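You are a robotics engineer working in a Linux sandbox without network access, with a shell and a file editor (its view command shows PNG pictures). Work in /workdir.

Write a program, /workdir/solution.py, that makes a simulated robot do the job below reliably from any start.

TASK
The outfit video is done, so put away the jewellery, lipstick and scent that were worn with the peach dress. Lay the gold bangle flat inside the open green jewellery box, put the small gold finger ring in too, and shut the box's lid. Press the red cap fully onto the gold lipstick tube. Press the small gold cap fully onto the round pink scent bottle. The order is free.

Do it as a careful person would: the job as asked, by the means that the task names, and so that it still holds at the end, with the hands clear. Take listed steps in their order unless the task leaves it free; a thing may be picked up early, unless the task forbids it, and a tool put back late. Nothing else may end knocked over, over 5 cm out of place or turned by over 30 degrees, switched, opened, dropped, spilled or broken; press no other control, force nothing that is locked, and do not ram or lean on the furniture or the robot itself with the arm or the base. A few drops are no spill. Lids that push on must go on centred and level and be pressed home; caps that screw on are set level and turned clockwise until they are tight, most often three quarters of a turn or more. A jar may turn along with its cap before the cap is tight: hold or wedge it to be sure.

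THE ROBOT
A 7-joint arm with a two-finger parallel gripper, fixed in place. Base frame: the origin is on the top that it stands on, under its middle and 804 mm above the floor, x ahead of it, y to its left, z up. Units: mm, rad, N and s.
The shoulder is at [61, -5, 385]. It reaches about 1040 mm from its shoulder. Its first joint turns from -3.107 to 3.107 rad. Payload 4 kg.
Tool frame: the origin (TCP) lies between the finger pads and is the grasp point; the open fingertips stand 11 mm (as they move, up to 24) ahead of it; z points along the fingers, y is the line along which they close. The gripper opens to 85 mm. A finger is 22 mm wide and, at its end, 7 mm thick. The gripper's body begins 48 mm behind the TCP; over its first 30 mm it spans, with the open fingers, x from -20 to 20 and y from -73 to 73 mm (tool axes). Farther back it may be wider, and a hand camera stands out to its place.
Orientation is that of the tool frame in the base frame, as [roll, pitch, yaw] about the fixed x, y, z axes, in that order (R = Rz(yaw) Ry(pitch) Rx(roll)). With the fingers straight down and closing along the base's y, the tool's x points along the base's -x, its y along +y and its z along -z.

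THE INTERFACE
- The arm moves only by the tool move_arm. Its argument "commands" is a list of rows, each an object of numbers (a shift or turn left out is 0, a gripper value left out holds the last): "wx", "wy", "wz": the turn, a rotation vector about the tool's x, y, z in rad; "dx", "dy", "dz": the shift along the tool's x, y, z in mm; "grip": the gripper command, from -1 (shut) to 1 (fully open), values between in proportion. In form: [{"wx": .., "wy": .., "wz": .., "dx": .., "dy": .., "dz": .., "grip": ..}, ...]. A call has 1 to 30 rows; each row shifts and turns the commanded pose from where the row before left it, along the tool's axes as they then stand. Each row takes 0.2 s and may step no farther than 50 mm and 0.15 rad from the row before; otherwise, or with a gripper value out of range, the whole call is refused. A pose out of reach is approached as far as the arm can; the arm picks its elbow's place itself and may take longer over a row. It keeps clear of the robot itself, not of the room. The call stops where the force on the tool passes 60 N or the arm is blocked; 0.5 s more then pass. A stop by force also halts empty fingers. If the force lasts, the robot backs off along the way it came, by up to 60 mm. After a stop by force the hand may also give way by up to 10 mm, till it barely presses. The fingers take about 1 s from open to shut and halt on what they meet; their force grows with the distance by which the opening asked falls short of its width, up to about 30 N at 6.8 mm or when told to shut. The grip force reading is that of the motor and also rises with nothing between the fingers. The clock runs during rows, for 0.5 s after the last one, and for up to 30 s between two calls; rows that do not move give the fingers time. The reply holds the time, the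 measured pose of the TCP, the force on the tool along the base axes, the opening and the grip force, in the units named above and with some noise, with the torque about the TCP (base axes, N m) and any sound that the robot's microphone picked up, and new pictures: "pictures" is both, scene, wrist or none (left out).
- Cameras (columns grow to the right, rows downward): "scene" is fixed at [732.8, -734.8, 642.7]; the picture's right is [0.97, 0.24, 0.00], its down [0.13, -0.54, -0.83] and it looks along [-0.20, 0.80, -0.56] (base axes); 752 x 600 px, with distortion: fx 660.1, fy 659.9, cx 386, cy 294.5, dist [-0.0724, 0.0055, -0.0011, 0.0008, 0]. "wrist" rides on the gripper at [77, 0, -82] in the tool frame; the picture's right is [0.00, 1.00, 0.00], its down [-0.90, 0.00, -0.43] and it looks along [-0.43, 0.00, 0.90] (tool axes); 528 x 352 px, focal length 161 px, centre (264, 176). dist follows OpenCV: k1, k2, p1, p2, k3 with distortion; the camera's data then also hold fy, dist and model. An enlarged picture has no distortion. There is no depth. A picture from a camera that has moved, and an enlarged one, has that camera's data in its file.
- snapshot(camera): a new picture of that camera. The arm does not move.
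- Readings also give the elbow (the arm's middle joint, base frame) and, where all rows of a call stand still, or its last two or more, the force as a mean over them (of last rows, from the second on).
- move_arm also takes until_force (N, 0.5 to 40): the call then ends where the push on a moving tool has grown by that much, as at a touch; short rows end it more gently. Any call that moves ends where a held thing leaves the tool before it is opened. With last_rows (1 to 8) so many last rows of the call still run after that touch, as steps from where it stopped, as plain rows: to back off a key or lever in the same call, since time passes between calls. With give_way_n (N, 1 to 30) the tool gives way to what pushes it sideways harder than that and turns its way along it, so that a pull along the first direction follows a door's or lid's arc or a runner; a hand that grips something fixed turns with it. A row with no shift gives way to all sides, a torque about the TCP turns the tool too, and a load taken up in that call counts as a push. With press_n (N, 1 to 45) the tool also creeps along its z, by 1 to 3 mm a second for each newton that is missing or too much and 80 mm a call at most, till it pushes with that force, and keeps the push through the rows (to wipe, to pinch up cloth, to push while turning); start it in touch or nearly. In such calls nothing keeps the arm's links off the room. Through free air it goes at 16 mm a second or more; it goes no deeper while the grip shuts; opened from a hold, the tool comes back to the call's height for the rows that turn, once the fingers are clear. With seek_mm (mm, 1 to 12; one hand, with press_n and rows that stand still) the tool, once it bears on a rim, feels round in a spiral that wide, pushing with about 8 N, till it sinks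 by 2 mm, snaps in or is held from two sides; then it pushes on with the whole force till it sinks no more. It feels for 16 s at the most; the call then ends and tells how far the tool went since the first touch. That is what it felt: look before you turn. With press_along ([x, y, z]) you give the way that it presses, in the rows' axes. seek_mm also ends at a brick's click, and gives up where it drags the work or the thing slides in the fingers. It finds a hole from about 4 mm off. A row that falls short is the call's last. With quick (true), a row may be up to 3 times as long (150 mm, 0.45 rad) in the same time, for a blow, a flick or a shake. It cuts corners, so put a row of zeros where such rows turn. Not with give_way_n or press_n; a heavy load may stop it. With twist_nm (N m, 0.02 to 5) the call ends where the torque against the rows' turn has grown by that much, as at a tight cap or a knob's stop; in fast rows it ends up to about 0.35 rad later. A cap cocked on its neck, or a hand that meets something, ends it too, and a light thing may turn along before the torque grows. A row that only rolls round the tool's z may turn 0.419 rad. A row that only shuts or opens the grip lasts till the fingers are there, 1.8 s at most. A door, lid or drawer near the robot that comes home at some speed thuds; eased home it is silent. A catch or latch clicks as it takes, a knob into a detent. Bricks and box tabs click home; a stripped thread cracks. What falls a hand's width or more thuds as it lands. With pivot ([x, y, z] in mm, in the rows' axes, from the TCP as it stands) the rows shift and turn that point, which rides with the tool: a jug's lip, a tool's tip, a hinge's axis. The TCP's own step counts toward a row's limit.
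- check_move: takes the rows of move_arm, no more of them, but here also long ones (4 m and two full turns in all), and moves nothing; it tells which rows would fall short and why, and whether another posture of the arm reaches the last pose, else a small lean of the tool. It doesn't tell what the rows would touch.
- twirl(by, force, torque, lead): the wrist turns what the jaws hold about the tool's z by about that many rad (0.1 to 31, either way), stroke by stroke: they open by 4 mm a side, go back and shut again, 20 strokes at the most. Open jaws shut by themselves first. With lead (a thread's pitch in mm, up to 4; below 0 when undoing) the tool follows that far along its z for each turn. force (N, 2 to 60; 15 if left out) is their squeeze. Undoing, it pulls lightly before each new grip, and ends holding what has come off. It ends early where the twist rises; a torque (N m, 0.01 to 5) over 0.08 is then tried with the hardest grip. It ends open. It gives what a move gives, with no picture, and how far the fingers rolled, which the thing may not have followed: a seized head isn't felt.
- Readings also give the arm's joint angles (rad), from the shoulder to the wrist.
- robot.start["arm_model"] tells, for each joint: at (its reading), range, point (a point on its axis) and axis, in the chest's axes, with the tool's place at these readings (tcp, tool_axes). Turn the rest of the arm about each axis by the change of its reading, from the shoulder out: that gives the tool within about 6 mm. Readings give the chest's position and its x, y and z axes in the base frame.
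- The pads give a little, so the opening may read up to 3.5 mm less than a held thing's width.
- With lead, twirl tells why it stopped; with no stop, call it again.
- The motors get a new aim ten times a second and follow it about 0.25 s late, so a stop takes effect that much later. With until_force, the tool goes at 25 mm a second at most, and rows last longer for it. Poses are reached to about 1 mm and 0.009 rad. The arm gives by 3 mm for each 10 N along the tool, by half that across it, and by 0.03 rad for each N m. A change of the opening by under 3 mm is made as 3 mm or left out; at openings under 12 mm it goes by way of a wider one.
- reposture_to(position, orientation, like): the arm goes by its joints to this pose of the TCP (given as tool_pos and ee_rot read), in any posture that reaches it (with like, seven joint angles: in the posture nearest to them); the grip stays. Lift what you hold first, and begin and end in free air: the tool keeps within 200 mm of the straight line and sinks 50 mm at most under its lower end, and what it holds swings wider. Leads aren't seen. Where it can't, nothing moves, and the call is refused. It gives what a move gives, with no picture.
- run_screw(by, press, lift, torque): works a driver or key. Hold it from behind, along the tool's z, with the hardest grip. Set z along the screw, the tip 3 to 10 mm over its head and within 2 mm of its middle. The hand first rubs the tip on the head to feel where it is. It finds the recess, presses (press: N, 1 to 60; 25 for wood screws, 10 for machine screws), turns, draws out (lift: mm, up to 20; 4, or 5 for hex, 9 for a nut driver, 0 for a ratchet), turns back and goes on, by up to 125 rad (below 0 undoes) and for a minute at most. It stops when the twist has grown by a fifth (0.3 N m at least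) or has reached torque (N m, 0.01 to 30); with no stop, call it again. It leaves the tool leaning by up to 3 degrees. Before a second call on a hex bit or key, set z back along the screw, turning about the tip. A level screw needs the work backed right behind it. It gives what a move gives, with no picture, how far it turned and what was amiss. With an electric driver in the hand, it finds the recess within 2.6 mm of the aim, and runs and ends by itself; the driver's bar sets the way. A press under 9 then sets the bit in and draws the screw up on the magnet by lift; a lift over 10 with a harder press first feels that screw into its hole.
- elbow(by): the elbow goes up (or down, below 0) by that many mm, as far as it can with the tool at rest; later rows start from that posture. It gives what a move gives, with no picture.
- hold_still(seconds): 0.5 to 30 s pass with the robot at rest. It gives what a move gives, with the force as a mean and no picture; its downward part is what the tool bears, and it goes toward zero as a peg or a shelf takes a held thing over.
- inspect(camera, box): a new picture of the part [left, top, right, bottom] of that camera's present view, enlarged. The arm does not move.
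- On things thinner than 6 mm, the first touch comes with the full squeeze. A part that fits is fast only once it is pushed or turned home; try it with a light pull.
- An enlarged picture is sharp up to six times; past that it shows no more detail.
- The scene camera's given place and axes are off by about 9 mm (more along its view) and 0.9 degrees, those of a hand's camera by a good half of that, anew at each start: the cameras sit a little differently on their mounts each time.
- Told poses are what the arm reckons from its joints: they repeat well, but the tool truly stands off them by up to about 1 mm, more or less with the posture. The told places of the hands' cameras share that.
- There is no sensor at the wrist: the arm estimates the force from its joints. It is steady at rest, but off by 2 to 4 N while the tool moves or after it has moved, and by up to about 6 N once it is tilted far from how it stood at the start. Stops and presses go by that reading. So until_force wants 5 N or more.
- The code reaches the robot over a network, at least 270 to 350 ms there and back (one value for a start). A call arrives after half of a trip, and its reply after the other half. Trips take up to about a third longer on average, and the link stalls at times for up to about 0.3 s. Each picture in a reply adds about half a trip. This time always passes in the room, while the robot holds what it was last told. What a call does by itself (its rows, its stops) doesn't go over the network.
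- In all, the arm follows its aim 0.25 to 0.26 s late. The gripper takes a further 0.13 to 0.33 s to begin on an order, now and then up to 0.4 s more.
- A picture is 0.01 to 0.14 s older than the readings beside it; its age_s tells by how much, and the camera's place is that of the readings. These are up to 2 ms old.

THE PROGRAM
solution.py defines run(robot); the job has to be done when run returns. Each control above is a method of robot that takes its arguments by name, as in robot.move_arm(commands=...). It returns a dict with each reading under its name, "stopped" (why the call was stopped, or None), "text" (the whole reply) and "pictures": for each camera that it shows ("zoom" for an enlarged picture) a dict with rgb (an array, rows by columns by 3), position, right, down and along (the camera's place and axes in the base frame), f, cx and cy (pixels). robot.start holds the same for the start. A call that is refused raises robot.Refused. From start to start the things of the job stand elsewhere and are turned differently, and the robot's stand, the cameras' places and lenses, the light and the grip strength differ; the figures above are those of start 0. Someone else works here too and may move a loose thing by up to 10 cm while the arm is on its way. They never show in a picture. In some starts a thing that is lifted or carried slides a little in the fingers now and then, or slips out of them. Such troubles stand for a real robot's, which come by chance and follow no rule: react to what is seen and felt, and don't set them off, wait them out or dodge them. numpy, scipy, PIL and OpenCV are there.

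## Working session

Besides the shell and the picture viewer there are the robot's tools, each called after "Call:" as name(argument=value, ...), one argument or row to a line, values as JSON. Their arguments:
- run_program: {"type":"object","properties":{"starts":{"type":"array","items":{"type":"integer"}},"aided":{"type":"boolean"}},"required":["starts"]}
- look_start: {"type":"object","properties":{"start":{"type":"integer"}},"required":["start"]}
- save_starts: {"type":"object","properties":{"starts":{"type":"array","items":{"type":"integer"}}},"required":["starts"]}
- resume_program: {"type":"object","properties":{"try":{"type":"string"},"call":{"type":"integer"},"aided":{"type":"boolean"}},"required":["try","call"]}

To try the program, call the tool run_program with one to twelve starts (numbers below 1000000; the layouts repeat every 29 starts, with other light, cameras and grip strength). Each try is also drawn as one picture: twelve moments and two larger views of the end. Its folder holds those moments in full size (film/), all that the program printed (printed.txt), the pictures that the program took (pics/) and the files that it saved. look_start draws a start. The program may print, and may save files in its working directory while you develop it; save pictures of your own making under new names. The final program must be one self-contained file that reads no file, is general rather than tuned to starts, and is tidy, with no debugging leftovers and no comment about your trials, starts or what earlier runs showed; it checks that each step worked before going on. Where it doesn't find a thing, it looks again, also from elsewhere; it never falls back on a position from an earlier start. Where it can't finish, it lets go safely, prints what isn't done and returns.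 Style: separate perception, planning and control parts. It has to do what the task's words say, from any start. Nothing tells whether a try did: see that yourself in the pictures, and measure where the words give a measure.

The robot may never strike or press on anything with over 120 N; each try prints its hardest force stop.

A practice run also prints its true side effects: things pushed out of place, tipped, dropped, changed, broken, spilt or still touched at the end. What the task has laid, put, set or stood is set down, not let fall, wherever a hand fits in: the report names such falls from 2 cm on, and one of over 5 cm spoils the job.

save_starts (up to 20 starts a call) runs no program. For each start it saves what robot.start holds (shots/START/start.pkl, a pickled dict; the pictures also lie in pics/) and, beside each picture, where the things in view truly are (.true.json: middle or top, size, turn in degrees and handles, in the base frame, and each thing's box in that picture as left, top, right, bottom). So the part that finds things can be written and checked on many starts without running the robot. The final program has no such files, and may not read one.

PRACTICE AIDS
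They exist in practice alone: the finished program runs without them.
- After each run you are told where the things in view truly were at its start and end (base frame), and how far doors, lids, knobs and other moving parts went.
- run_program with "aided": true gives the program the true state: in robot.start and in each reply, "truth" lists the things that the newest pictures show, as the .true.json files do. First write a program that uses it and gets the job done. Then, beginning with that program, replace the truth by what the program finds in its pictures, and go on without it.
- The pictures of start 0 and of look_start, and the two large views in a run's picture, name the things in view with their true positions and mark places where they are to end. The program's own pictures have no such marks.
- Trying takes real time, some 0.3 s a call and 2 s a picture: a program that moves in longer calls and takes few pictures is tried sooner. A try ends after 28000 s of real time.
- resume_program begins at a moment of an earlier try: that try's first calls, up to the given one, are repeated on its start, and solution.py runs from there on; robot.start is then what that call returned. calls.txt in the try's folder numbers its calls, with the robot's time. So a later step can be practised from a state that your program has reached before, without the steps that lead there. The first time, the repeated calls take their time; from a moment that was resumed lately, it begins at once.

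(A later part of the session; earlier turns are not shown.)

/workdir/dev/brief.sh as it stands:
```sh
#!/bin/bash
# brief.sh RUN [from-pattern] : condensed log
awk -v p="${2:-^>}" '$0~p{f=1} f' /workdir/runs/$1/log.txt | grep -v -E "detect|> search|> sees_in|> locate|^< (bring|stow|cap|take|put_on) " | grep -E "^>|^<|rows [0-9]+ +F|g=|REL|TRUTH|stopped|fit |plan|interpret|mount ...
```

```bash
cd /workdir && cat src/d_cameras.py dev/debug.py
```

```text
def guesses_for(name, z, lids=(LID_OPEN,)):
    """The attitudes in which a thing may stand on a surface at height z."""
    if name == BOX:
        return [Thing(name, level(UP * z, yaw), lid) for yaw in np.radians(np.arange(0, 360, 15)) for lid in lids]
    return [Thing(name, level(UP * z))]


def fallen_guesses(name, z, box):
    """The attitudes in which a thing may have come to rest after a fall; `box` is the box, if near."""
    def resting(R, height):
        thing = Thing(name, Pose(np.zeros(3), R))
        return thing.shifted(UP * (height - thing.points()[:, 2].min()))

    if name in SOCKETS:
        attitudes = [np.eye(3)] + [turn(bearing(yaw) * np.pi / 2) for yaw in np.radians(np.arange(0, 180, 15))]
        heights = (0, BOX_FLOOR if box.lid > LID_SHUT else LID_TOP) if box else (0,)
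        return [resting(R, z + height) for R in attitudes for height in heights]
    guesses = [resting(np.eye(3), z + height) for height in (0, BOX_FLOOR, 16, 27, 38, BOX_HEIGHT)]
    if box:
        guesses += [resting(turn(box.pose.R @ bearing(side) * lean), z + BOX_FLOOR / 2)
                    for side in np.radians((0, 90, 180, 270)) for lean in (0.65, 1.0)]
    return guesses


def within_reach(point, margin=0.0):
    """Whether a place lies on the part of the table that the arm works on."""
    distance = flat_distance(point, SHOULDER)
    slack = margin / max(distance, 1.0)
    return 140 - margin < distance < 1090 + margin and -0.9 - slack < azimuth(point) < 2.15 + slack


def unexplained(view, others):
    """The view's colour maps without what the other things account for."""
    colours = {colour: likeness.copy() for colour, likeness in view.colours.items()}
    for other in others:
        if view.pose.local(other.points())[:, 2].min() > 20:
            spread = 2 * int(np.ceil(4 * view.f / view.depth(other.middle))) + 1
            for colour, mask in paint(view, other, np.zeros(2), tuple(view.size)).items():
                colours[colour][cv2.dilate(mask.astype(np.uint8), np.ones((spread, spread))) > 0] = 0
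    return colours


def candidates(view, guesses, others, allowed=within_reach):
    """Where a thing may be in a view, the likeliest place first."""
    return [thing for score, thing in detect(view, unexplained(view, others), guesses, allowed) if score > 0.3]


def survey(view, z):
    """For each thing its candidates in one view; each thing's best accounts for its colours."""
    found = {}
    for name in SHAPES:
        found[name] = candidates(view, guesses_for(name, z), [things[0] for things in found.values() if things])
    return found


def skew_of(view, things):
    """By how much, over its focal length, a view shows the things beside where they are."""
    shifts = []
    for thing in things:
        score, matched = match(view, view.colours, thing, int(35 * view.f / view.depth(thing.middle)))
        if score > 0.4:
            shifts.append(view.project(matched.middle) - view.project(thing.middle))
    return np.median(shifts, axis=0) / view.f if shifts else None


def displaced(view, thing, others):
    """The thing at another place nearby, if a view plainly shows it there rather than at its own; else None."""
    colours, scale = unexplained(view, others), view.f / view.depth(thing.middle)
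    (here, _), (there, moved) = (match(view, colours, thing, int(reach * scale)) for reach in (12, 115))
    return moved if there > max(0.5, here + 0.2) and flat_distance(moved.middle, thing.middle) < 130 else None


def screens_of(things):
    """Point sets of the box's walls and lid, which may hide other things."""
    return [screen for thing in things if thing.name == BOX for screen in thing.screens()]


def shown_share(view, screens, points):
    """The share of the points that a view would show past the screens."""
    hulls = [cv2.convexHull(view.project(screen).astype(np.float32)) for screen in screens]
    return np.mean([view.contains(pixel) and all(cv2.pointPolygonTest(hull, pixel.tolist(), False) < 0 for hull in hulls)
                    for pixel in view.project(points)])


def rate(views, thing, others, slack, height_slack, tilt_slack=0.0):
    """The thing fitted to the views near where it is thought to be, and a merit that is over 0 if it is there."""
    view = views[-1]
    reach = int(slack * view.f / view.depth(thing.middle)) + 1
    score, matched = match(view, unexplained(view, others), thing, reach)
    if thing.name == BOX:
        result = fit(views, matched, (8, 8, height_slack, 0, 0, 0.1, 0.1), 10)
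        return min(result.support - 0.4, score - 0.25), result.thing
    freedom = (4, 4, height_slack, tilt_slack, tilt_slack, 0.2 * (abs(thing.axis[2]) < 0.95))
    result = fit(views, matched if score > 0.25 else thing, freedom, 3, screens_of(others))
    return min(3 * (result.support - 0.5), result.support + score - 0.85), result.thing


def confirm(views, thing, others, slack, height_slack):
    """The thing fitted to the views; None if they do not show it near where it is thought to be."""
    merit, fitted = rate(views, thing, others, slack, height_slack)
    return fitted if merit > 0 else None


def is_unmoved(view, thing, screens, tolerance):
    """Whether what the view shows of a thing past the screens lies where it should."""
    result = fit([view], thing, (2, 2, 0.5, 0, 0, 0.02 * (thing.name == BOX)), 1.5 * tolerance, screens)
    return result.support > (0.3 if thing.name == BOX else 0.45) and flat_distance(result.thing.middle, thing.middle) < tolerance


def hollowness(view, cap, height):
    """How much darker the end of a cap at that height is in its middle than at its rim, and how squarely it is seen."""
    def brightness(*radii):
        pixels = view.project(cap.pose.apply(lathe(*((radius, height) for radius in radii))))[None].astype(np.float32)
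        return np.median(cv2.remap(view.rgb.max(axis=2), pixels[..., 0], pixels[..., 1], cv2.INTER_LINEAR))

    toward = view.pose.p - cap.middle
    facing = cap.axis @ toward / np.linalg.norm(toward) * (1 if height else -1)
    return 1 - brightness(3, 5, 6.5) / (max(brightness(cap.radius - 0.7), brightness(cap.radius - 1.2)) + 1.0), facing


def interpret(views, place, guesses, others):
    """How a fallen thing lies near a place, of all the guesses; None if none fits the views."""
    def rated(guess):
        middle = views[-1].at_height(views[-1].project(place), guess.middle[2])
        return rate(views, guess.shifted(middle - guess.middle), others, 12, *((3, 0.2) if guess.name in HOOPS else (0.5,)))

    merit, thing = max(map(rated, guesses), key=lambda pair: pair[0])
    if merit <= 0:
        return None
    if thing.name in HOOPS and thing.axis[2] > np.cos(0.14):
        thing = Thing(thing.name, level(thing.middle - UP * thing.height / 2))
    if thing.name in SOCKETS:
        (hollow, _), height = max(((hollowness(view, thing, height), height) for view in views for height in (0, thing.height)),
                                  key=lambda pair: pair[0][1])
        if (hollow > 0.25) == (height > 0):
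            thing = thing.nudged(np.concatenate([np.zeros(3), np.pi * thing.pose.R[:, 0], [0]]))
    return thing


def outline_shift(view, thing, other):
    """How far apart the outlines of a thing at two poses are, across the line of sight."""
    ways = np.array([bearing(angle)[:2] for angle in np.linspace(0, 2 * np.pi, 12, endpoint=False)])
    first, second = ((view.project(each.points()) @ ways.T).max(0) for each in (thing, other))
    return np.abs(first - second).max() * view.depth(thing.middle) / view.f


def clutter_in(view, z, known, hand):
    """Places on the table at which the view shows edges that neither the known things nor the hand explain."""
    scale = view.f / max(view.pose.p[2] - z, 50)
    light = np.log(cv2.GaussianBlur(view.rgb.astype(np.float32), (0, 0), max(1.0, 1.2 * scale)) + 12)
    slope = np.hypot(*np.gradient(light, axis=(0, 1))).max(axis=2) * scale
    explained = np.zeros(slope.shape, np.uint8)
    for thing in known:
        if view.pose.local(thing.points())[:, 2].min() > 20:
            for mask in paint(view, thing, np.zeros(2), tuple(view.size)).values():
                explained[mask] = 1
    for point in hand[view.pose.local(hand)[:, 2] > 20]:
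        cv2.circle(explained, tuple(np.round(view.project(point)).astype(int).tolist()), int(view.f * 5 / view.depth(point)), 1, -1)
    spread = 2 * int(7 * scale) + 1
    rows, columns = np.nonzero((slope > 0.035) & (cv2.dilate(explained, np.ones((spread, spread))) == 0))
    every = max(1, len(rows) // 1500)
    places = [view.at_height(pixel, z) for pixel in zip(columns[::every], rows[::every])]
    return np.array([place[:2] for place in places if place is not None]).reshape(-1, 2)


def solve_mount(sightings, point):
    """From (view, pixel) pairs of one point: how the camera sits off its told pose, the point, the misses."""
    spread = np.array([30, 30, 10, 5, 5, 8, 0.01, 0.01, 0.01])

    def unpack(values):
        shift, place, twist = np.split(values * spread, 3)
        return Pose(place, turn(twist)), point + shift

    def misses(values):
        mount, moved = unpack(values)
        return np.array([(view.placed(view.pose @ mount).project(moved) - pixel) * view.depth(point) / view.f
                         for view, pixel in sightings])

    values = np.zeros(9)
    for tolerance in (2.0, 0.3):
        values = least_squares(lambda v: np.append(misses(v) / tolerance, v), values, loss="cauchy").x
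    return *unpack(values), np.linalg.norm(misses(values), axis=1)


class Cameras:
    """Takes pictures and hands them on as Views, with the hand camera's measured mount allowed for."""

    def __init__(self, robot):
        self.robot = robot
        self.whole = {name: View.of(picture) for name, picture in robot.start["pictures"].items()}
        self.told_seat = tool_pose(robot.start).inverse() @ self.whole["wrist"].pose
        self.mount = ORIGIN
        self.scene_skew = None

    @property
    def seat(self):
        """The hand camera's pose in the tool frame."""
        return self.told_seat @ self.mount

    def prospect(self, tool):
        """The hand camera's whole field of view with the tool at a pose, for planning."""
        return self.whole["wrist"].placed(tool @ self.seat)

    def enlarged(self, camera, corner, size):
        box = [int(value) for value in (*corner, *(corner + size))]
        view = View.of(self.robot.inspect(camera=camera, box=box)["pictures"]["zoom"])
        return view.placed(view.pose @ self.mount) if camera == "wrist" else view

    def overview(self, camera):
        """All that a camera sees, in finer detail than its plain picture."""
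        whole = self.whole[camera].size
        part = np.round(whole * 0.55).astype(int)
        corners = itertools.product(*((0, rest) for rest in whole - part))
        return View.joined([self.enlarged(camera, np.array(corner), part) for corner in corners])

    def glance(self):
        """The scene camera's plain picture, with its measured skew allowed for."""
        view = View.of(self.robot.snapshot(camera="scene")["pictures"]["scene"])
        return View(view.rgb, view.pose, view.f, view.centre + self.scene_skew * view.f)

    def close_up(self, tool, point, radius):
        """The hand camera's view of a ball about a point, with the tool standing at `tool`."""
        whole = self.prospect(tool)
        share = np.clip(2.3 * whole.f * radius / max(whole.depth(point), 20) / whole.size[1], 1 / 6, 1)
        size = np.round(whole.size * share).astype(int)
        return self.enlarged("wrist", np.clip(np.round(whole.project(point) - size / 2), 0, whole.size - size), size)




# ---------------- dev only ----------------
import time as _time, traceback as _tb, pickle as _pk
_T0=_time.process_time()
_STATE={'n':0,'truth':{}}
_TN={BANGLE:'bangle',RING:'ring',BOX:'jewellery box',LIPSTICK:'red lipstick',RED_CAP:'red lipstick cap',BOTTLE:'rose scent bottle',GOLD_CAP:'rose scent cap'}
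_LOG=open('log.txt','w')
def _log(*a): _LOG.write(' '.join(str(x) for x in a)+'\n'); _LOG.flush()
np.set_printoptions(precision=2,suppress=True,linewidth=200)
class _Spy:
    def __init__(s,r): s.r=r; s.start=r.start; s.Refused=r.Refused
    def __getattr__(s,k):
        f=getattr(s.r,k)
        def g(**kw):
            r=f(**kw); _STATE['n']+=1
            for t in r.get('truth') or []:
                if 'centre' in t and t['name'] in _TN.values():
                    o=_STATE['truth'].get(t['name'])
                    if o and not (_STATE.get('job') and _STATE['job'].held and _TN[_STATE['job'].held.name]==t['name']) and (np.linalg.norm(np.subtract(o[0]['centre'],t['centre']))>2.5 or abs(o[0].get('tilt',0)-t.get('tilt',0))>3): _log('   #%d TRUTH'%_STATE['n'],t['name'],o[0]['centre'],'(#%d)'%o[1],'->',t['centre'],'tilt',t.get('tilt'))
                    _STATE['truth'][t['name']]=(t,_STATE['n'])
            job=_STATE.get('job')
            if job and job.held and 'tool_pos' in r:
                e=_STATE['truth'].get(_TN[job.held.name])
                if e and e[1]==_STATE['n']:
                    rel=tool_pose(r).local(e[0]['centre']); o=_STATE.get('rel')
                    if o is None or o[0]!=len(job.vacated) or np.linalg.norm(rel-o[1])>1.8: _log('   #%d REL'%_STATE['n'],job.held.name,rel,'believed',job.load(ORIGIN).middle,'tilt',e[0].get('tilt'),'' if o is None or o[0]!=len(job.vacated) else 'SLID'); _STATE['rel']=(len(job.vacated),rel)
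            if k in('move_arm','elbow','reposture_to','hold_still'):
                c=kw.get('commands',[{}]); _log('   #%d'%_STATE['n'],'t',r['time'],'rows',len(c) if k=='move_arm' else k,'g=%.2f'%c[0]['grip'] if 'grip' in c[0] else '', 'F' if 'until_force' in kw else '',r['tool_pos'],r['ee_rot'],'f',r['ft_force'],'w',r['grip_width'],'q',np.round(r['joint angles'],1),r.get('heard') or '',(r['stopped'] or '')[:200])
            return r
        return g
def _err(t):
    e=_STATE['truth'].get(_TN[t.name])
    if not e or e[1]<_STATE['n']-1: return ''
    c=np.array(e[0]['centre']); m=t.pose.apply(UP*25) if t.name==BOX else t.middle
    return 'ERR %s tilt %s'%(m-c,e[0].get('tilt'))
def _overlay(view,t,tag,screens=()):
    im=view.rgb.copy(); o=trace(view,t,2.5,screens)
    if o:
        px=view.project(t.points()); pts=px[o.ends[:,0]]*(1-o.along[:,None])+px[o.ends[:,1]]*o.along[:,None]
        for p,s in zip(pts[::2],o.seen[::2]): cv2.circle(im,tuple(np.round(p*16).astype(int).tolist()),8,(0,255,0) if s else (0,0,255),-1,cv2.LINE_AA,4)
    cv2.imwrite('o%03d_%s.jpg'%(_STATE['n'],tag.replace(' ','')),im[:,:,::-1])
_fit=fit
def fit(views,thing,*a,**k):
    r=_fit(views,thing,*a,**k); inhand=np.linalg.norm(views[-1].pose.p)<130
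    _log('   #%d fit'%_STATE['n'],thing.name,len(views),'sup %.2f'%r.support,r.thing.pose.p,'moved',r.thing.middle-thing.middle,'rot',np.degrees(Rotation.from_matrix(r.thing.pose.R@thing.pose.R.T).as_rotvec()),'lid %.1f'%np.degrees(r.thing.lid) if thing.name==BOX else '','INHAND' if inhand else _err(r.thing))
    _overlay(views[-1],r.thing,thing.name,a[2] if len(a)>2 else ()); return r
_interpret=interpret
def interpret(views,*a):
    global fit
    f=fit; fit=_fit
    try: t=_interpret(views,*a)
    finally: fit=f
    _pk.dump(([(v.rgb,v.pose.p,v.pose.R,v.f,v.centre) for v in views],a[0],a[1][0].name,[(g.pose.p,g.pose.R) for g in a[1]],[(g.name,g.pose.p,g.pose.R,g.lid) for g in a[2]],_STATE['truth'].get(_TN[a[1][0].name])),open('i%03d.pkl'%_STATE['n'],'wb'))
    _log('   #%d interpret'%_STATE['n'],t and (t.middle,'axis',t.axis,_err(t)))
    if t: _overlay(views[-1],t,'i'+t.name)
    return t
_detect=detect
def detect(view,colours,guesses,*a,**k):
    r=_detect(view,colours,guesses,*a,**k); _log('   #%d detect'%_STATE['n'],guesses[0].name,[(round(s,2),t.middle.round().tolist()) for s,t in r]); return r
_displaced=displaced
def displaced(view,thing,others):
    colours, scale = unexplained(view, others), view.f / view.depth(thing.middle)
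    (here,near),(there,moved)=(match(view, colours, thing, int(reach * scale)) for reach in (12, 115))
    r=_displaced(view,thing,others)
    _log('   #%d watch'%_STATE['n'],thing.name,'here %.2f off %.0f there %.2f off %.0f'%(here,flat_distance(near.middle,thing.middle),there,flat_distance(moved.middle,thing.middle)),'ALARM %s'%moved.middle if r else ''); return r
_sm=solve_mount
def solve_mount(*a):
    r=_sm(*a); _log('mount',r[0].p,np.degrees(Rotation.from_matrix(r[0].R).as_rotvec()),r[1],r[2]); return r
def _wrap(cls,name):
    f=getattr(cls,name)
    def g(self,*a,**k):
        if isinstance(self,Job): _STATE['job']=self
        _log('>',name,*[x for x in a if isinstance(x,str)],'#%d cpu %.0f'%(_STATE['n'],_time.process_time()-_T0))
        try: r=f(self,*a,**k)
        except Setback as e: _log('<',name,'SETBACK',e); raise
        except Exception: _log('<',name,'CRASH',_tb.format_exc()); raise
        if isinstance(r,str): _log('<',name,r)
        return r
    setattr(cls,name,g)
for _n in ['locate','search','measure','calibrate','take','set_down','stow','shut_lid','cap','stand_up','put_back','put_on','seated','push_home','lay_again','sees_in_place','draw_out','bring','is_stowed','get_bearings','withdraw']: _wrap(Job,_n)
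_wrap(Arm,'press')
def _wrapf(name):
    f=globals()[name]
    def g(*a,**k):
        r=f(*a,**k); vs=(r or ()) if name=='plan_transfer' else (r[1] or ())
        for v in vs if len(a)<4 or name=='plan_transfer' else (): _log('   plan',name,v.pose.p,'twist %.2f tilt %.0f span %.0f'%(twist_of(v.pose),np.degrees(np.arccos(min(1,-v.pose.R[2,2]))),np.linalg.norm(wrist_of(v.pose)-SHOULDER)),'cost %.2f'%r[0] if name!='plan_transfer' else '')
        return r
    globals()[name]=g
_wrapf('plan_transfer'); _wrapf('plan_righting')
_run=run
def run(robot):
    try: _run(_Spy(robot))
    except Exception: _log(_tb.format_exc()); print(_tb.format_exc()[-600:])
    _log('END #%d cpu %.0f'%(_STATE['n'],_time.process_time()-_T0))
```

```bash
cd /workdir && grep -E "ALARM|CRASH" runs/024*/log.txt | cut -c1-200 | head; head -120 runs/024_start110/log.txt | cut -c1-200
```

```text
> withdraw #0 cpu 0
> get_bearings #0 cpu 0
   #4 detect jewellery box [(0.84, [566.0, 82.0, 37.0])]
   #4 detect scent bottle [(0.46, [649.0, -175.0, 33.0])]
   #4 detect lipstick [(0.82, [453.0, 277.0, 31.0]), (0.56, [875.0, -188.0, 31.0]), (0.19, [712.0, -17.0, 31.0])]
   #4 detect red cap [(0.79, [352.0, 269.0, 20.0])]
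   #4 detect bangle [(0.89, [799.0, -96.0, 3.0])]
   #4 detect gold cap [(0.94, [876.0, -187.0, 10.0]), (0.41, [713.0, -15.0, 10.0])]
   #4 detect ring [(0.82, [715.0, -10.0, 2.0])]
   #5 t 14.4 rows 1 g=-0.29  [337.6, 321.5, 326.4] [-3.14, 0.0, -3.14] f [0.1, 0.0, -0.1] w 30.0 q [ 0.8  0.4 -0.1  1.7  0.1  1.1  2.2]  
> search jewellery box #5 cpu 11
   #6 t 21.3 rows 30   [568.6, 94.6, 389.9] [-3.14, 0.0, 0.26] f [-0.6, -0.1, 0.7] w 30.0 q [ 0.5  0.5  0.6  1.2 -0.3  1.4  0.3]  
   #7 t 22.5 rows 2   [573.3, 82.8, 392.1] [-3.14, 0.002, 0.157] f [-1.6, -0.2, -0.1] w 30.0 q [ 0.5  0.6  0.6  1.2 -0.3  1.5  0.2]  
   #8 detect jewellery box [(0.78, [557.0, 68.0, 37.0])]
   #9 fit jewellery box 1 sup 0.49 [551.11  65.65  -0.66] moved [-3.94 -1.79 -0.66] rot [ 0.    0.   -2.67] lid 95.3 ERR [-8.89  3.65  3.34] tilt 0
> search scent bottle #9 cpu 12
   #10 t 28.3 rows 12   [640.1, -171.3, 290.3] [3.14, 0.003, -0.286] f [-1.8, -0.1, 0.5] w 30.0 q [-0.   0.8  0.7  1.  -0.5  1.4  0.3]  
   #11 detect scent bottle [(0.5, [645.0, -181.0, 33.0])]
   #12 fit scent bottle 1 sup 0.94 [ 644.48 -181.37   -2.09] moved [-0.73  0.14 -2.09] rot [0. 0. 0.]  ERR [-3.52  5.63  0.11] tilt 0
> search lipstick #12 cpu 12
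   #13 t 34.2 rows 20   [479.5, 296.7, 283.8] [3.137, 0.174, 0.613] f [-1.7, -1.9, 1.3] w 30.0 q [ 0.9  0.7  0.5  1.2 -0.3  1.4  0.2]  
   #14 detect lipstick [(0.62, [441.0, 260.0, 31.0]), (0.39, [357.0, 255.0, 31.0]), (0.21, [383.0, 418.0, 31.0])]
   #15 fit lipstick 1 sup 0.75 [440.78 258.08  -4.2 ] moved [-1.31 -1.28 -4.2 ] rot [0. 0. 0.]  ERR [-7.22  0.08 -1.4 ] tilt 0
> search red cap #15 cpu 12
   #16 t 37.5 rows 6   [375.0, 290.9, 268.6] [-3.14, 0.168, 0.742] f [0.2, -0.5, 1.0] w 30.0 q [ 1.   0.6  0.4  1.6 -0.2  1.2  0.2]  
   #17 detect red cap [(0.61, [342.0, 248.0, 20.0])]
   #18 fit red cap 1 sup 0.52 [341.15 248.35  -1.02] moved [-0.75  0.13 -1.02] rot [0. 0. 0.]  ERR [-4.85  1.35  2.58] tilt 0
> search bangle #18 cpu 13
   #19 t 44.0 rows 23   [709.1, -83.1, 229.7] [3.137, -0.345, -0.124] f [-1.4, 0.3, 1.4] w 30.0 q [ 0.2  0.8  0.6  1.4 -0.6  0.7  0.4]  
   #20 detect bangle [(0.59, [795.0, -103.0, 3.0])]
   #21 fit bangle 1 sup 0.92 [ 796.36 -103.51  -17.05] moved [  1.99  -1.08 -17.05] rot [0. 0. 0.]  ERR [ -3.64   4.49 -13.25] tilt 0
> search gold cap #21 cpu 13
   #22 t 47.4 rows 7   [748.6, -157.6, 220.1] [3.138, -0.526, -0.227] f [-1.9, -0.4, 1.8] w 30.0 q [ 0.   0.8  0.5  1.4 -0.7  0.5  0.6]  
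   #23 detect gold cap [(0.81, [871.0, -192.0, 10.0])]
   #24 fit gold cap 1 sup 0.48 [ 870.72 -191.27   -1.03] moved [-0.71  0.62 -1.03] rot [0. 0. 0.]  ERR [-6.28  6.73  2.22] tilt 0
   #25 t 51.8 rows 12   [756.3, -75.4, 194.7] [-3.133, -0.695, -0.75] f [-1.5, 0.1, 0.6] w 30.0 q [ 0.6  1.1  1.   1.5 -0.8  0.5 -0.3]  
   #26 detect gold cap [(0.79, [874.0, -189.0, 10.0])]
   #27 fit gold cap 1 sup 0.46 [ 874.21 -188.53   -0.73] moved [-0.09  0.38 -0.73] rot [0. 0. 0.]  ERR [-2.79  9.47  2.52] tilt 0
   #31 detect gold cap [(0.94, [876.0, -187.0, 10.0]), (0.82, [453.0, 281.0, 10.0]), (0.4, [713.0, -15.0, 10.0])]
   #32 t 58.3 rows 12   [749.0, -157.4, 220.2] [3.138, -0.525, -0.229] f [-1.4, 0.6, 0.4] w 30.0 q [ 0.   0.8  0.5  1.4 -0.7  0.5  0.6]  
   #33 detect gold cap [(0.81, [871.0, -191.0, 10.0])]
   #34 fit gold cap 1 sup 0.48 [ 870.73 -191.13   -0.93] moved [-0.65  0.56 -0.93] rot [0. 0. 0.]  ERR [-6.27  6.87  2.32] tilt 0
   #35 t 62.6 rows 12   [755.7, -74.9, 194.7] [-3.14, -0.695, -0.748] f [-0.5, -0.3, 1.1] w 30.0 q [ 0.6  1.1  1.   1.5 -0.8  0.5 -0.3]  
   #36 detect gold cap [(0.8, [875.0, -190.0, 10.0])]
   #37 fit gold cap 1 sup 0.46 [ 875.4  -189.69   -0.49] moved [ 0.78 -0.07 -0.49] rot [0. 0. 0.]  ERR [-1.6   8.31  2.76] tilt 0
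   #38 t 70.5 rows 30   [479.4, 300.3, 255.0] [3.14, 0.175, 0.621] f [-1.9, 0.0, 1.6] w 30.0 q [ 0.9  0.8  0.6  1.3 -0.4  1.4  0.3]  
   #39 detect gold cap [(0.29, [387.0, 419.0, 10.0]), (0.28, [400.0, 401.0, 10.0]), (0.27, [587.0, 213.0, 10.0])]
   #40 t 75.2 rows 16   [472.2, 253.7, 256.2] [3.14, 0.176, -0.951] f [-0.2, 0.9, 0.3] w 30.0 q [ 1.   0.7  0.9  1.6 -0.8  1.3 -0.8]  
   #41 detect gold cap []
   #42 t 81.8 rows 26   [634.3, -57.4, 309.4] [3.14, 0.178, -0.105] f [-1.8, -1.0, -1.1] w 30.0 q [ 0.2  0.9  0.7  0.9 -0.5  1.7  0.3]  
   #46 detect gold cap [(0.4, [705.0, -21.0, 10.0]), (0.29, [361.0, -56.0, 10.0]), (0.15, [757.0, -98.0, 10.0])]
   #47 fit gold cap 1 sup 0.83 [705.04 -21.7   -0.7 ] moved [-0.09  0.27 -0.7 ] rot [0. 0. 0.]  ERR [-171.96  176.3     2.55] tilt 0
> search ring #47 cpu 14
   #48 t 86.7 rows 7   [705.8, -9.8, 246.4] [3.14, -0.002, -0.015] f [-1.0, -0.7, 0.7] w 30.0 q [ 0.2  1.   0.7  0.9 -0.6  1.4  0.3]  
   #49 detect ring [(0.18, [810.0, -107.0, 2.0]), (0.18, [712.0, 52.0, 2.0]), (0.17, [658.0, 105.0, 2.0])]
   #50 t 91.4 rows 16   [604.0, 57.1, 208.6] [3.14, -0.526, -0.538] f [-1.2, -0.6, 1.7] w 30.0 q [ 0.9  0.8  1.   1.9 -0.8  0.4 -0.1]  
   #51 detect ring [(0.22, [805.0, -112.0, 2.0])]
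   #55 detect ring [(0.82, [715.0, -10.0, 2.0]), (0.41, [881.0, -182.0, 2.0]), (0.33, [452.0, 282.0, 2.0])]
   #56 t 98.2 rows 16   [703.9, -9.8, 245.2] [-3.141, -0.004, -0.016] f [-0.4, -0.3, 2.3] w 30.0 q [ 0.2  1.   0.7  0.9 -0.6  1.4  0.3]  
   #57 detect ring [(0.18, [810.0, -106.0, 2.0]), (0.17, [711.0, 53.0, 2.0]), (0.16, [657.0, 106.0, 2.0])]
   #58 t 102.8 rows 16   [604.0, 56.5, 210.1] [-3.141, -0.516, -0.541] f [0.6, 1.3, 1.5] w 30.0 q [ 0.9  0.8  1.   1.9 -0.7  0.4 -0.2]  
   #59 detect ring [(0.22, [805.0, -111.0, 2.0])]
   #60 t 107.4 rows 16   [755.1, -153.2, 208.5] [3.141, -0.523, -0.218] f [-2.1, 0.0, 1.9] w 30.0 q [ 0.   0.9  0.5  1.4 -0.8  0.5  0.6]  
   #61 detect ring [(0.47, [874.0, -192.0, 2.0])]
   #62 fit ring 1 sup 0.23 [ 874.45 -192.83   -0.04] moved [ 0.47 -0.01 -0.04] rot [0. 0. 0.]  ERR [ 161.45 -169.83    3.86] tilt 0
   #63 t 111.7 rows 12   [760.6, -71.1, 182.7] [-3.136, -0.698, -0.744] f [-2.2, 0.5, 0.3] w 30.0 q [ 0.6  1.1  1.   1.5 -0.8  0.4 -0.3]  
   #64 detect ring [(0.38, [878.0, -194.0, 2.0])]
   #65 fit ring 1 sup 0.34 [ 879.4  -195.01   -0.35] moved [ 0.02 -0.62 -0.35] rot [0. 0. 0.]  ERR [ 166.4  -172.01    3.55] tilt 0
   #66 t 117.7 rows 20   [635.2, -56.5, 309.6] [3.133, 0.173, -0.103] f [-0.8, 0.0, 0.8] w 30.0 q [ 0.2  0.9  0.7  0.9 -0.5  1.7  0.3]  
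   #70 detect ring [(0.16, [330.0, -56.0, 2.0])]
   #71 t 124.0 rows 17   [408.3, 294.4, 310.8] [3.142, 0.169, 0.7] f [-1.6, -0.8, 0.2] w 30.0 q [ 1.1  0.6  0.6  1.4 -0.3  1.4  0.3]  
   #75 detect ring [(0.33, [475.0, -18.0, 2.0]), (0.28, [648.0, -260.0, 2.0]), (0.28, [769.0, -73.0, 2.0])]
   #76 fit ring 1 sup 0.00 [475.4  -17.54  -0.  ] moved [0. 0. 0.] rot [0. 0. 0.]  ERR [-237.6     5.46    3.9 ] tilt 0
   #77 t 132.5 rows 25   [641.9, -179.0, 273.8] [-3.14, -0.519, -0.298] f [-0.6, 1.0, 0.0] w 30.0 q [ 0.1  0.6  0.6  1.8 -0.9  0.5  0.7]  
   #81 detect ring [(0.54, [872.0, -192.0, 2.0]), (0.18, [1079.0, -265.0, 2.0])]
   #82 fit ring 1 sup 0.30 [ 874.36 -193.13   -0.15] moved [ 0.68 -0.53 -0.15] rot [0. 0. 0.]  ERR [ 161.36 -170.13    3.75] tilt 0
   #83 t 142.0 rows 30   [170.6, 387.2, 304.9] [3.137, 0.126, 1.288] f [-1.3, -0.5, 0.9] w 30.0 q [ 1.6  0.4  0.5  1.7 -0.2  1.2  0.2]  
   #84 t 143.4 rows 3   [125.4, 383.8, 306.9] [3.141, 0.178, 1.398] f [-2.3, -0.1, 0.7] w 30.0 q [ 1.6  0.4  0.3  1.7 -0.1  1.2  0.1]  
   #88 detect ring [(0.67, [645.0, -84.0, 2.0]), (0.55, [844.0, -188.0, 2.0]), (0.46, [707.0, -293.0, 2.0])]
   #89 fit ring 1 sup 0.00 [642.74 -82.04  -0.  ] moved [0. 0. 0.] rot [0. 0. 0.]  ERR [-70.26 -59.04   3.9 ] tilt 0
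   #90 fit ring 1 sup 0.26 [ 836.94 -183.74   -0.21] moved [-0.51 -0.35 -0.21] rot [0. 0. 0.]  ERR [ 123.94 -160.74    3.69] tilt 0
   #91 fit ring 1 sup 0.00 [ 698.3  -284.76   -0.  ] moved [0. 0. 0.] rot [0. 0. 0.]  ERR [ -14.7  -261.76    3.9 ] tilt 0
   #92 t 153.1 rows 26   [638.3, 244.6, 274.9] [-3.138, -0.523, 0.403] f [-0.4, 0.5, 0.6] w 30.0 q [ 0.7  0.6  0.4  1.7 -0.6  0.4  0.5]  
   #96 detect ring [(0.39, [871.0, -186.0, 2.0]), (0.34, [684.0, 118.0, 2.0]), (0.33, [946.0, -143.0, 2.0])]
   #97 fit ring 1 sup 0.34 [ 871.64 -188.36   -0.44] moved [ 0.17 -1.28 -0.44] rot [0. 0. 0.]  ERR [ 158.64 -165.36    3.46] tilt 0
   #98 fit ring 1 sup 0.22 [685.02 117.15   0.07] moved [ 0.41 -0.31  0.07] rot [0. 0. 0.]  ERR [-27.98 140.15   3.97] tilt 0
   #99 fit ring 1 sup 0.26 [ 948.25 -144.41    0.09] moved [0.1  0.24 0.09] rot [0. 0. 0.]  ERR [ 235.25 -121.41    3.99] tilt 0
   #100 t 161.9 rows 21   [409.6, -69.4, 310.0] [3.141, 0.173, -0.204] f [0.1, -0.3, 0.7] w 30.0 q [ 0.4  0.4  0.8  1.8 -0.3  1.2  0.3]  
   #104 detect ring []
   #105 t 169.8 rows 24   [395.9, 525.4, 313.9] [-3.138, 0.002, 1.0] f [-1.4, 0.0, 0.0] w 30.0 q [ 1.1  0.8  0.4  0.9 -0.3  1.5  0.2]  
   #109 detect ring [(0.69, [496.0, -113.0, 2.0]), (0.55, [862.0, -194.0, 2.0]), (0.44, [827.0, -15.0, 2.0])]
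   #110 fit ring 1 sup 0.00 [ 495.77 -117.72   -0.  ] moved [0. 0. 0.] rot [0. 0. 0.]  ERR [-217.23  -94.72    3.9 ] tilt 0
   #111 fit ring 1 sup 0.37 [ 863.68 -198.93    0.09] moved [ 0.02 -0.84  0.09] rot [0. 0. 0.]  ERR [ 150.68 -175.93    3.99] tilt 0
   #112 fit ring 1 sup 0.27 [826.78 -11.43   0.07] moved [-0.3   0.29  0.07] rot [0. 0. 0.]  ERR [113.78  11.57   3.97] tilt 0
< search SETBACK the ring is not to be seen
> calibrate #112 cpu 16
   #113 t 180.4 rows 30   [695.7, 100.5, 229.3] [-3.138, 0.002, -1.262] f [-1.2, 0.0, 0.8] w 30.0 q [ 0.4  1.   0.8  0.9 -0.7  1.4 -1.1]  
   #114 t 182.6 rows 7   [707.1, -11.9, 212.0] [-3.14, 0.0, -1.731] f [-0.4, 1.3, -0.4] w 30.0 q [ 0.3  1.1  0.9  0.9 -0.7  1.4 -1.4]  
   #115 fit gold cap 1 sup 0.59 [716.43 -24.22   1.99] moved [-0.67 -1.18  2.69] rot [0. 0. 0.]  ERR [-160.57  173.78    5.24] tilt 0
   #116 t 185.4 rows 7   [711.0, 17.6, 339.9] [-3.138, -0.002, -1.731] f [-0.7, -0.2, -0.3] w 30.0 q [ 0.3  1.   0.9  0.6 -0.7  1.7 -1.5]  
   #117 fit gold cap 1 sup 0.96 [718.97 -19.03   3.38] moved [-0.49 -0.39  4.08] rot [0. 0. 0.]  ERR [-158.03  178.97    6.63] tilt 0
   #118 t 190.4 rows 18   [665.1, -20.1, 339.6] [-3.136, 0.004, -0.035] f [0.2, 0.5, -0.1] w 30.0 q [ 0.2  0.8  0.6  0.9 -0.5  1.5  0.2]  
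   #119 fit gold cap 1 sup 0.99 [707.81 -18.9    6.93] moved [ 0.4  -0.32  7.63] rot [0. 0. 0.]  ERR [-169.19  179.1    10.18] tilt 0
   #120 t 195.4 rows 18   [708.9, -61.5, 339.7] [3.133, 0.002, 1.662] f [-1.6, 0.6, -0.4] w 30.0 q [-0.   0.9  0.3  0.6 -0.2  1.6  1.8]  
   #121 fit gold cap 1 sup 0.96 [709.26 -29.92   1.17] moved [-0.17  0.22  1.87] rot [0. 0. 0.]  ERR [-167.74  168.08    4.42] tilt 0
   #122 t 198.2 rows 7   [705.3, -31.3, 208.9] [-3.137, 0.005, 1.67] f [0.2, -0.2, 0.3] w 30.0 q [ 0.1  1.   0.3  0.9 -0.3  1.3  1.8]  
   #123 fit gold cap 1 sup 0.58 [708.98 -23.07   2.44] moved [-0.45  1.16  3.14] rot [0. 0. 0.]  ERR [-168.02  174.93    5.69] tilt 0
   #124 t 202.8 rows 16   [695.4, -20.9, 199.7] [-3.138, 0.0, -0.037] f [-1.0, 0.2, -0.4] w 30.0 q [ 0.2  1.   0.6  1.  -0.5  1.3  0.3]  
   #125 fit gold cap 1 sup 0.62 [713.66 -20.07   1.9 ] moved [ 0.9  -0.07  2.6 ] rot [0. 0. 0.]  ERR [-163.34  177.93    5.15] tilt 0
   #126 t 205.8 rows 8   [597.8, 71.6, 210.1] [-3.14, 0.0, -0.035] f [-0.4, -0.8, -0.9] w 30.0 q [ 0.5  0.8  0.7  1.4 -0.5  1.1  0.2]  
   #127 fit gold cap 1 sup 0.59 [701.28  -9.     1.82] moved [-0.36  0.61  2.52] rot [0. 0. 0.]  ERR [-175.72  189.      5.07] tilt 0
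   #128 t 209.3 rows 11   [593.1, -108.6, 209.1] [-3.139, 0.002, -0.033] f [-1.4, 0.0, 0.8] w 30.0 q [ 0.2  0.8  0.7  1.4 -0.5  1.1  0.6]  
   #129 fit gold cap 1 sup 0.57 [701.19 -30.41   2.26] moved [-0.46 -1.13  2.96] rot [0. 0. 0.]  ERR [-175.81  167.59    5.51] tilt 0
   #130 t 212.7 rows 10   [609.1, -17.8, 207.6] [3.138, -0.454, -0.029] f [-1.5, -0.2, -0.5] w 30.0 q [ 0.2  0.6  0.4  1.9 -0.9  0.3  0.8]  
   #131 fit gold cap 1 sup 0.63 [703.14 -18.95   2.74] moved [-1.03 -0.13  3.44] rot [0. 0. 0.]  ERR [-173.86  179.05    5.99] tilt 0
   #132 t 215.9 rows 9   [645.2, -20.1, 219.8] [3.135, 0.253, -0.033] f [-0.7, -0.6, -0.7] w 30.0 q [ 0.2  1.1  0.6  0.8 -0.5  1.6  0.2]  
   #133 fit gold cap 1 sup 0.91 [705.48 -20.07  -7.44] moved [-1.27  0.02 -6.74] rot [0. 0. 0.]  ERR [-171.52  177.93   -4.19] tilt 0
   #134 t 220.9 rows 18   [630.7, 79.3, 212.9] [-3.138, -0.3, -0.94] f [-2.3, -1.2, 0.1] w 30.0 q [ 0.8  0.9  0.9  1.5 -0.6  0.9 -0.8]  
   #135 fit gold cap 1 sup 0.61 [707.75 -10.48   4.37] moved [-1.27  0.86  5.07] rot [0. 0. 0.]  ERR [-169.25  187.52    7.62] tilt 0
   #136 t 227.5 rows 26   [624.4, -116.8, 210.7] [3.142, -0.302, 0.866] f [0.6, 1.4, 0.2] w 30.0 q [-0.3  0.7  0.   1.5 -0.4  0.9  1.5]  
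```

```bash
cd /workdir/runs/024_start110 && python - <<'E'
import cv2,glob,numpy as np
fs=['o009_jewellerybox','o012_scentbottle','o015_lipstick','o018_redcap','o021_bangle','o024_goldcap','o027_goldcap','o047_goldcap','o117_goldcap']
ims=[cv2.resize(cv2.imread(f+'.jpg'),(528,352)) for f in fs]
cv2.imwrite('/tmp/m.png',np.vstack([np.hstack(ims[i:i+3]) for i in (0,3,6)]))
E
grep mount log.txt
```

```text
mount [  1.75   0.12 -14.29] [0.45 0.43 0.02] [713.68 -23.81 -12.32] [0.01 0.66 0.06 0.22 0.43 0.22 0.1  0.14 0.37 0.14 0.03 0.52]
```

View /tmp/m.png

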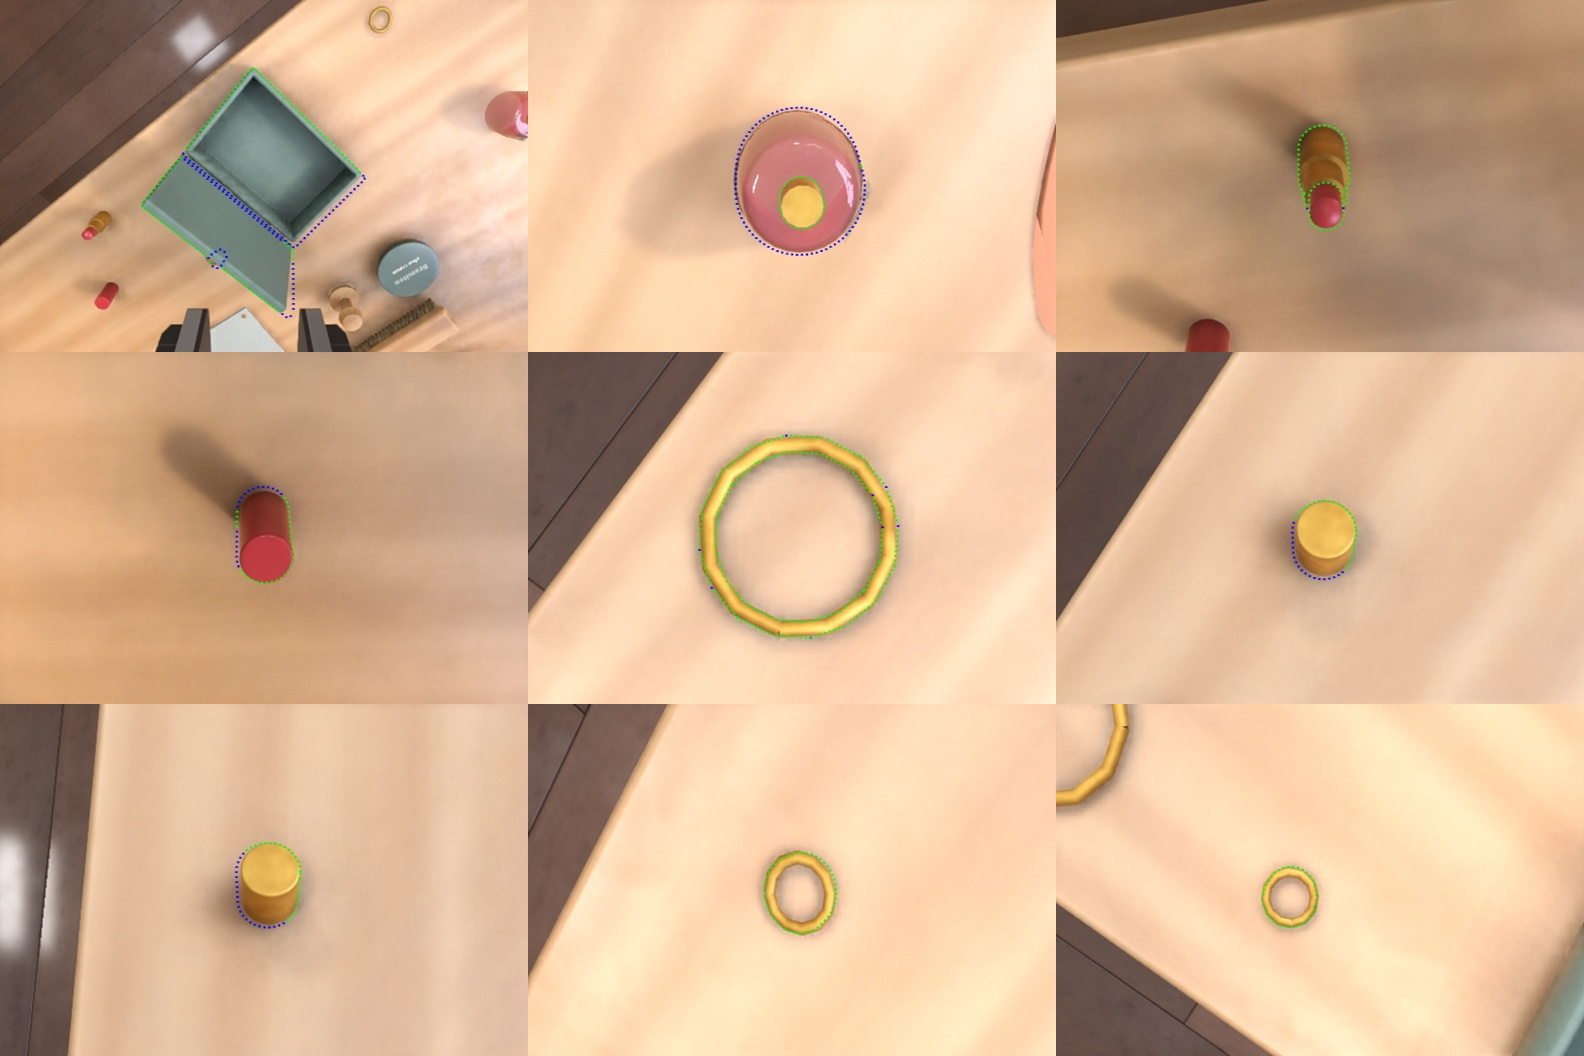

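```bash
cd /workdir && dev/brief.sh 024_start103 "stow ring" | head -60; ls runs/024_start103/*.jpg | sed -n 1,200p | grep ring | tr '\n' ' ' | sed 's/runs\/024_start103\///g'
```

```text
> stow ring #93
 #97 fit ring 1 sup 0.99 [595.33 -71.18 -5.32] moved [-0.13 0.17 -0.68] ERR [ 0.33 -0.18 -1.42] tilt 0
> draw_out #97
> bring ring jewellery box #97
 #101 fit jewellery box 1 sup 0.78 [398.6 -10.21 -7.33] moved [-1.31 2.86 -2.68] rot [ 0. 0. -3.97] lid 100.6 ERR [-1.4 -0.21 -3.33] tilt 0
 plan plan_transfer [595.33 -71.18 19.37] twist 0.39 tilt 0 span 543 
 plan plan_transfer [411.16 -1.66 22.69] twist 2.29 tilt 0 span 355 
> measure jewellery box #101
 #106 fit jewellery box 2 sup 0.83 [400.15 -10.37 -5.33] moved [-1.39 0.09 2. ] rot [ 0. 0. -0.03] lid 100.2 ERR [ 0.15 -0.37 -1.33] tilt 0
 plan plan_transfer [595.33 -71.18 19.37] twist 0.39 tilt 0 span 543 
 plan plan_transfer [411.16 -1.66 24.69] twist 2.29 tilt 0 span 355 
> take #106
 #107 t 208.9 rows 1 g=-0.11 [438.3, -0.5, 235.9] [3.14, -0.003, 2.286] f [-0.5, -2.5, -0.2] w 38.4 
> measure ring #107
 #112 fit ring 2 sup 0.98 [595.77 -71.75 -4.11] moved [0.06 0.01 0.53] ERR [ 0.77 -0.75 -0.21] tilt 0
 #116 fit ring 1 sup 0.97 [595.53 -71.56 -4.34] moved [-0.25 0.19 -0.23] ERR [ 0.53 -0.56 -0.44] tilt 0
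 #117 t 225.4 rows 6 F [596.3, -72.3, 18.8] [-3.14, -0.002, 0.256] f [0.6, -1.2, 0.7] w 38.4 stopped in row 6: the force on the tool changed by as much as was asked
 #118 t 227.3 rows 1 g=-1.00 [597.3, -72.5, 20.2] [-3.141, -0.004, 0.256] f [1.0, -2.3, 1.5] w 22.1 
 #120 fit ring 1 sup 0.84 [-1.6 -0.34 24.1 ] moved [0. 1.62 0. ] INHAND
 #120 fit ring 1 sup 0.96 [-2.22 -0.27 24.47] moved [-0.63 0.08 0.37] rot [ 0.08 0.4 -0.01] INHAND
 #121 REL ring [-2.04 -0.51 22.51] believed [-1.59 -0.34 22.2 ] tilt 1 
 #124 fit jewellery box 1 sup 0.37 [399.8 -11.29 -4.98] moved [-0.36 -0.92 0.35] rot [0. 0. 0.44] lid 100.2 ERR [-0.2 -1.29 -0.98] tilt 0
 #125 fit ring 1 sup 0.98 [-2.42 -0.32 24.85] moved [-0.18 -0.06 0.37] rot [-0.03 -0.62 -0.08] INHAND
 #126 REL ring [ 4.24 26.52 58.86] believed [-1.59 -0.34 22.2 ] tilt 65 SLID
 #126 t 239.7 rows 8 [427.7, 20.3, 71.8] [3.14, -0.003, 2.281] f [-0.3, -0.5, -1.3] w 0.0 stopped in row 7: the held thing left the tool
> withdraw #126
> stow ring #127
 #134 interpret (array([445.7 , 41.89, 9.46]), 'axis', array([-0.84, -0.3 , 0.44]), 'ERR [ 0.7 0.89 -3.54] tilt 65')
 #140 interpret None
> draw_out #140
> bring ring jewellery box #140
 #144 fit jewellery box 1 sup 0.78 [398.62 -10.41 -7.42] moved [-1.46 2.87 -2.78] rot [ 0. 0. -3.97] lid 100.6 ERR [-1.38 -0.41 -3.42] tilt 0
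> withdraw #144
> stow ring #146
 #153 interpret (array([445.18, 41.63, 9.05]), 'axis', array([-0.84, -0.31, 0.44]), 'ERR [ 0.18 0.63 -3.95] tilt 65')
 #159 interpret None
> draw_out #159
> bring ring jewellery box #159
 #163 fit jewellery box 1 sup 0.76 [396.96 -5.88 -3.85] moved [-1.1 3.29 0.79] rot [ 0. 0. -4.07] lid 102.8 ERR [-3.04 4.12 0.15] tilt 0
> withdraw #163
> stow ring #163
 #167 interpret (array([443.99, 41.46, 8.17]), 'axis', array([-0.87, -0.29, 0.39]), 'ERR [-1.01 0.46 -4.83] tilt 65')
 #174 interpret None
> draw_out #174
> bring ring jewellery box #174
 #178 fit jewellery box 1 sup 0.59 [399.03 -10.26 -6.37] moved [ 0.34 2.58 -1.72] rot [ 0. 0. -3.86] lid 100.4 ERR [-0.97 -0.26 -2.37] tilt 0
> withdraw #178
> cap red cap #178
> seated red cap #178
> put_on red cap #178
 #182 fit red cap 1 sup 0.99 [239.88 211.22 -4.98] moved [-0.04 -0.13 -0.34] ERR [-0.12 -0.78 -1.38] tilt 0
> bring red cap lipstick #182
 #186 fit lipstick 1 sup 0.96 [300.22 97.89 -4.83] moved [-0.1 0.19 -0.18] ERR [-0.78 -0.11 -2.03] tilt 0
 plan plan_transfer [243.02 216.65 34.25] twist 0.13 tilt 20 span 393 
 plan plan_transfer [304.66 102.32 62.91] twist 0.28 tilt 20 span 367 
> measure lipstick #186
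 #191 fit lipstick 2 sup 0.97 [300.35 97.79 -4.2 ] moved [0.39 0.09 0.62] ERR [-0.65 -0.21 -1.4 ] tilt 0
 plan plan_transfer [243.02 216.65 34.25] twist 0.13 tilt 20 span 393 
 plan plan_transfer [304.79 102.22 63.53] twist 0.28 tilt 20 span 367 
> take #191
o027_ring.jpg o029_ring.jpg o031_ring.jpg o033_ring.jpg o035_ring.jpg o037_ring.jpg o039_ring.jpg o041_ring.jpg o043_ring.jpg o045_ring.jpg o047_ring.jpg o049_ring.jpg o051_ring.jpg o097_ring.jpg o112_ring.jpg o116_ring.jpg o120_ring.jpg o125_ring.jpg o134_iring.jpg o153_iring.jpg o167_iring.jpg o312_iring.jpg o329_iring.jpg o343_iring.jpg o364_iring.jpg o378_iring.jpg o393_iring.jpg o407_iring.jpg o422_iring.jpg 
```

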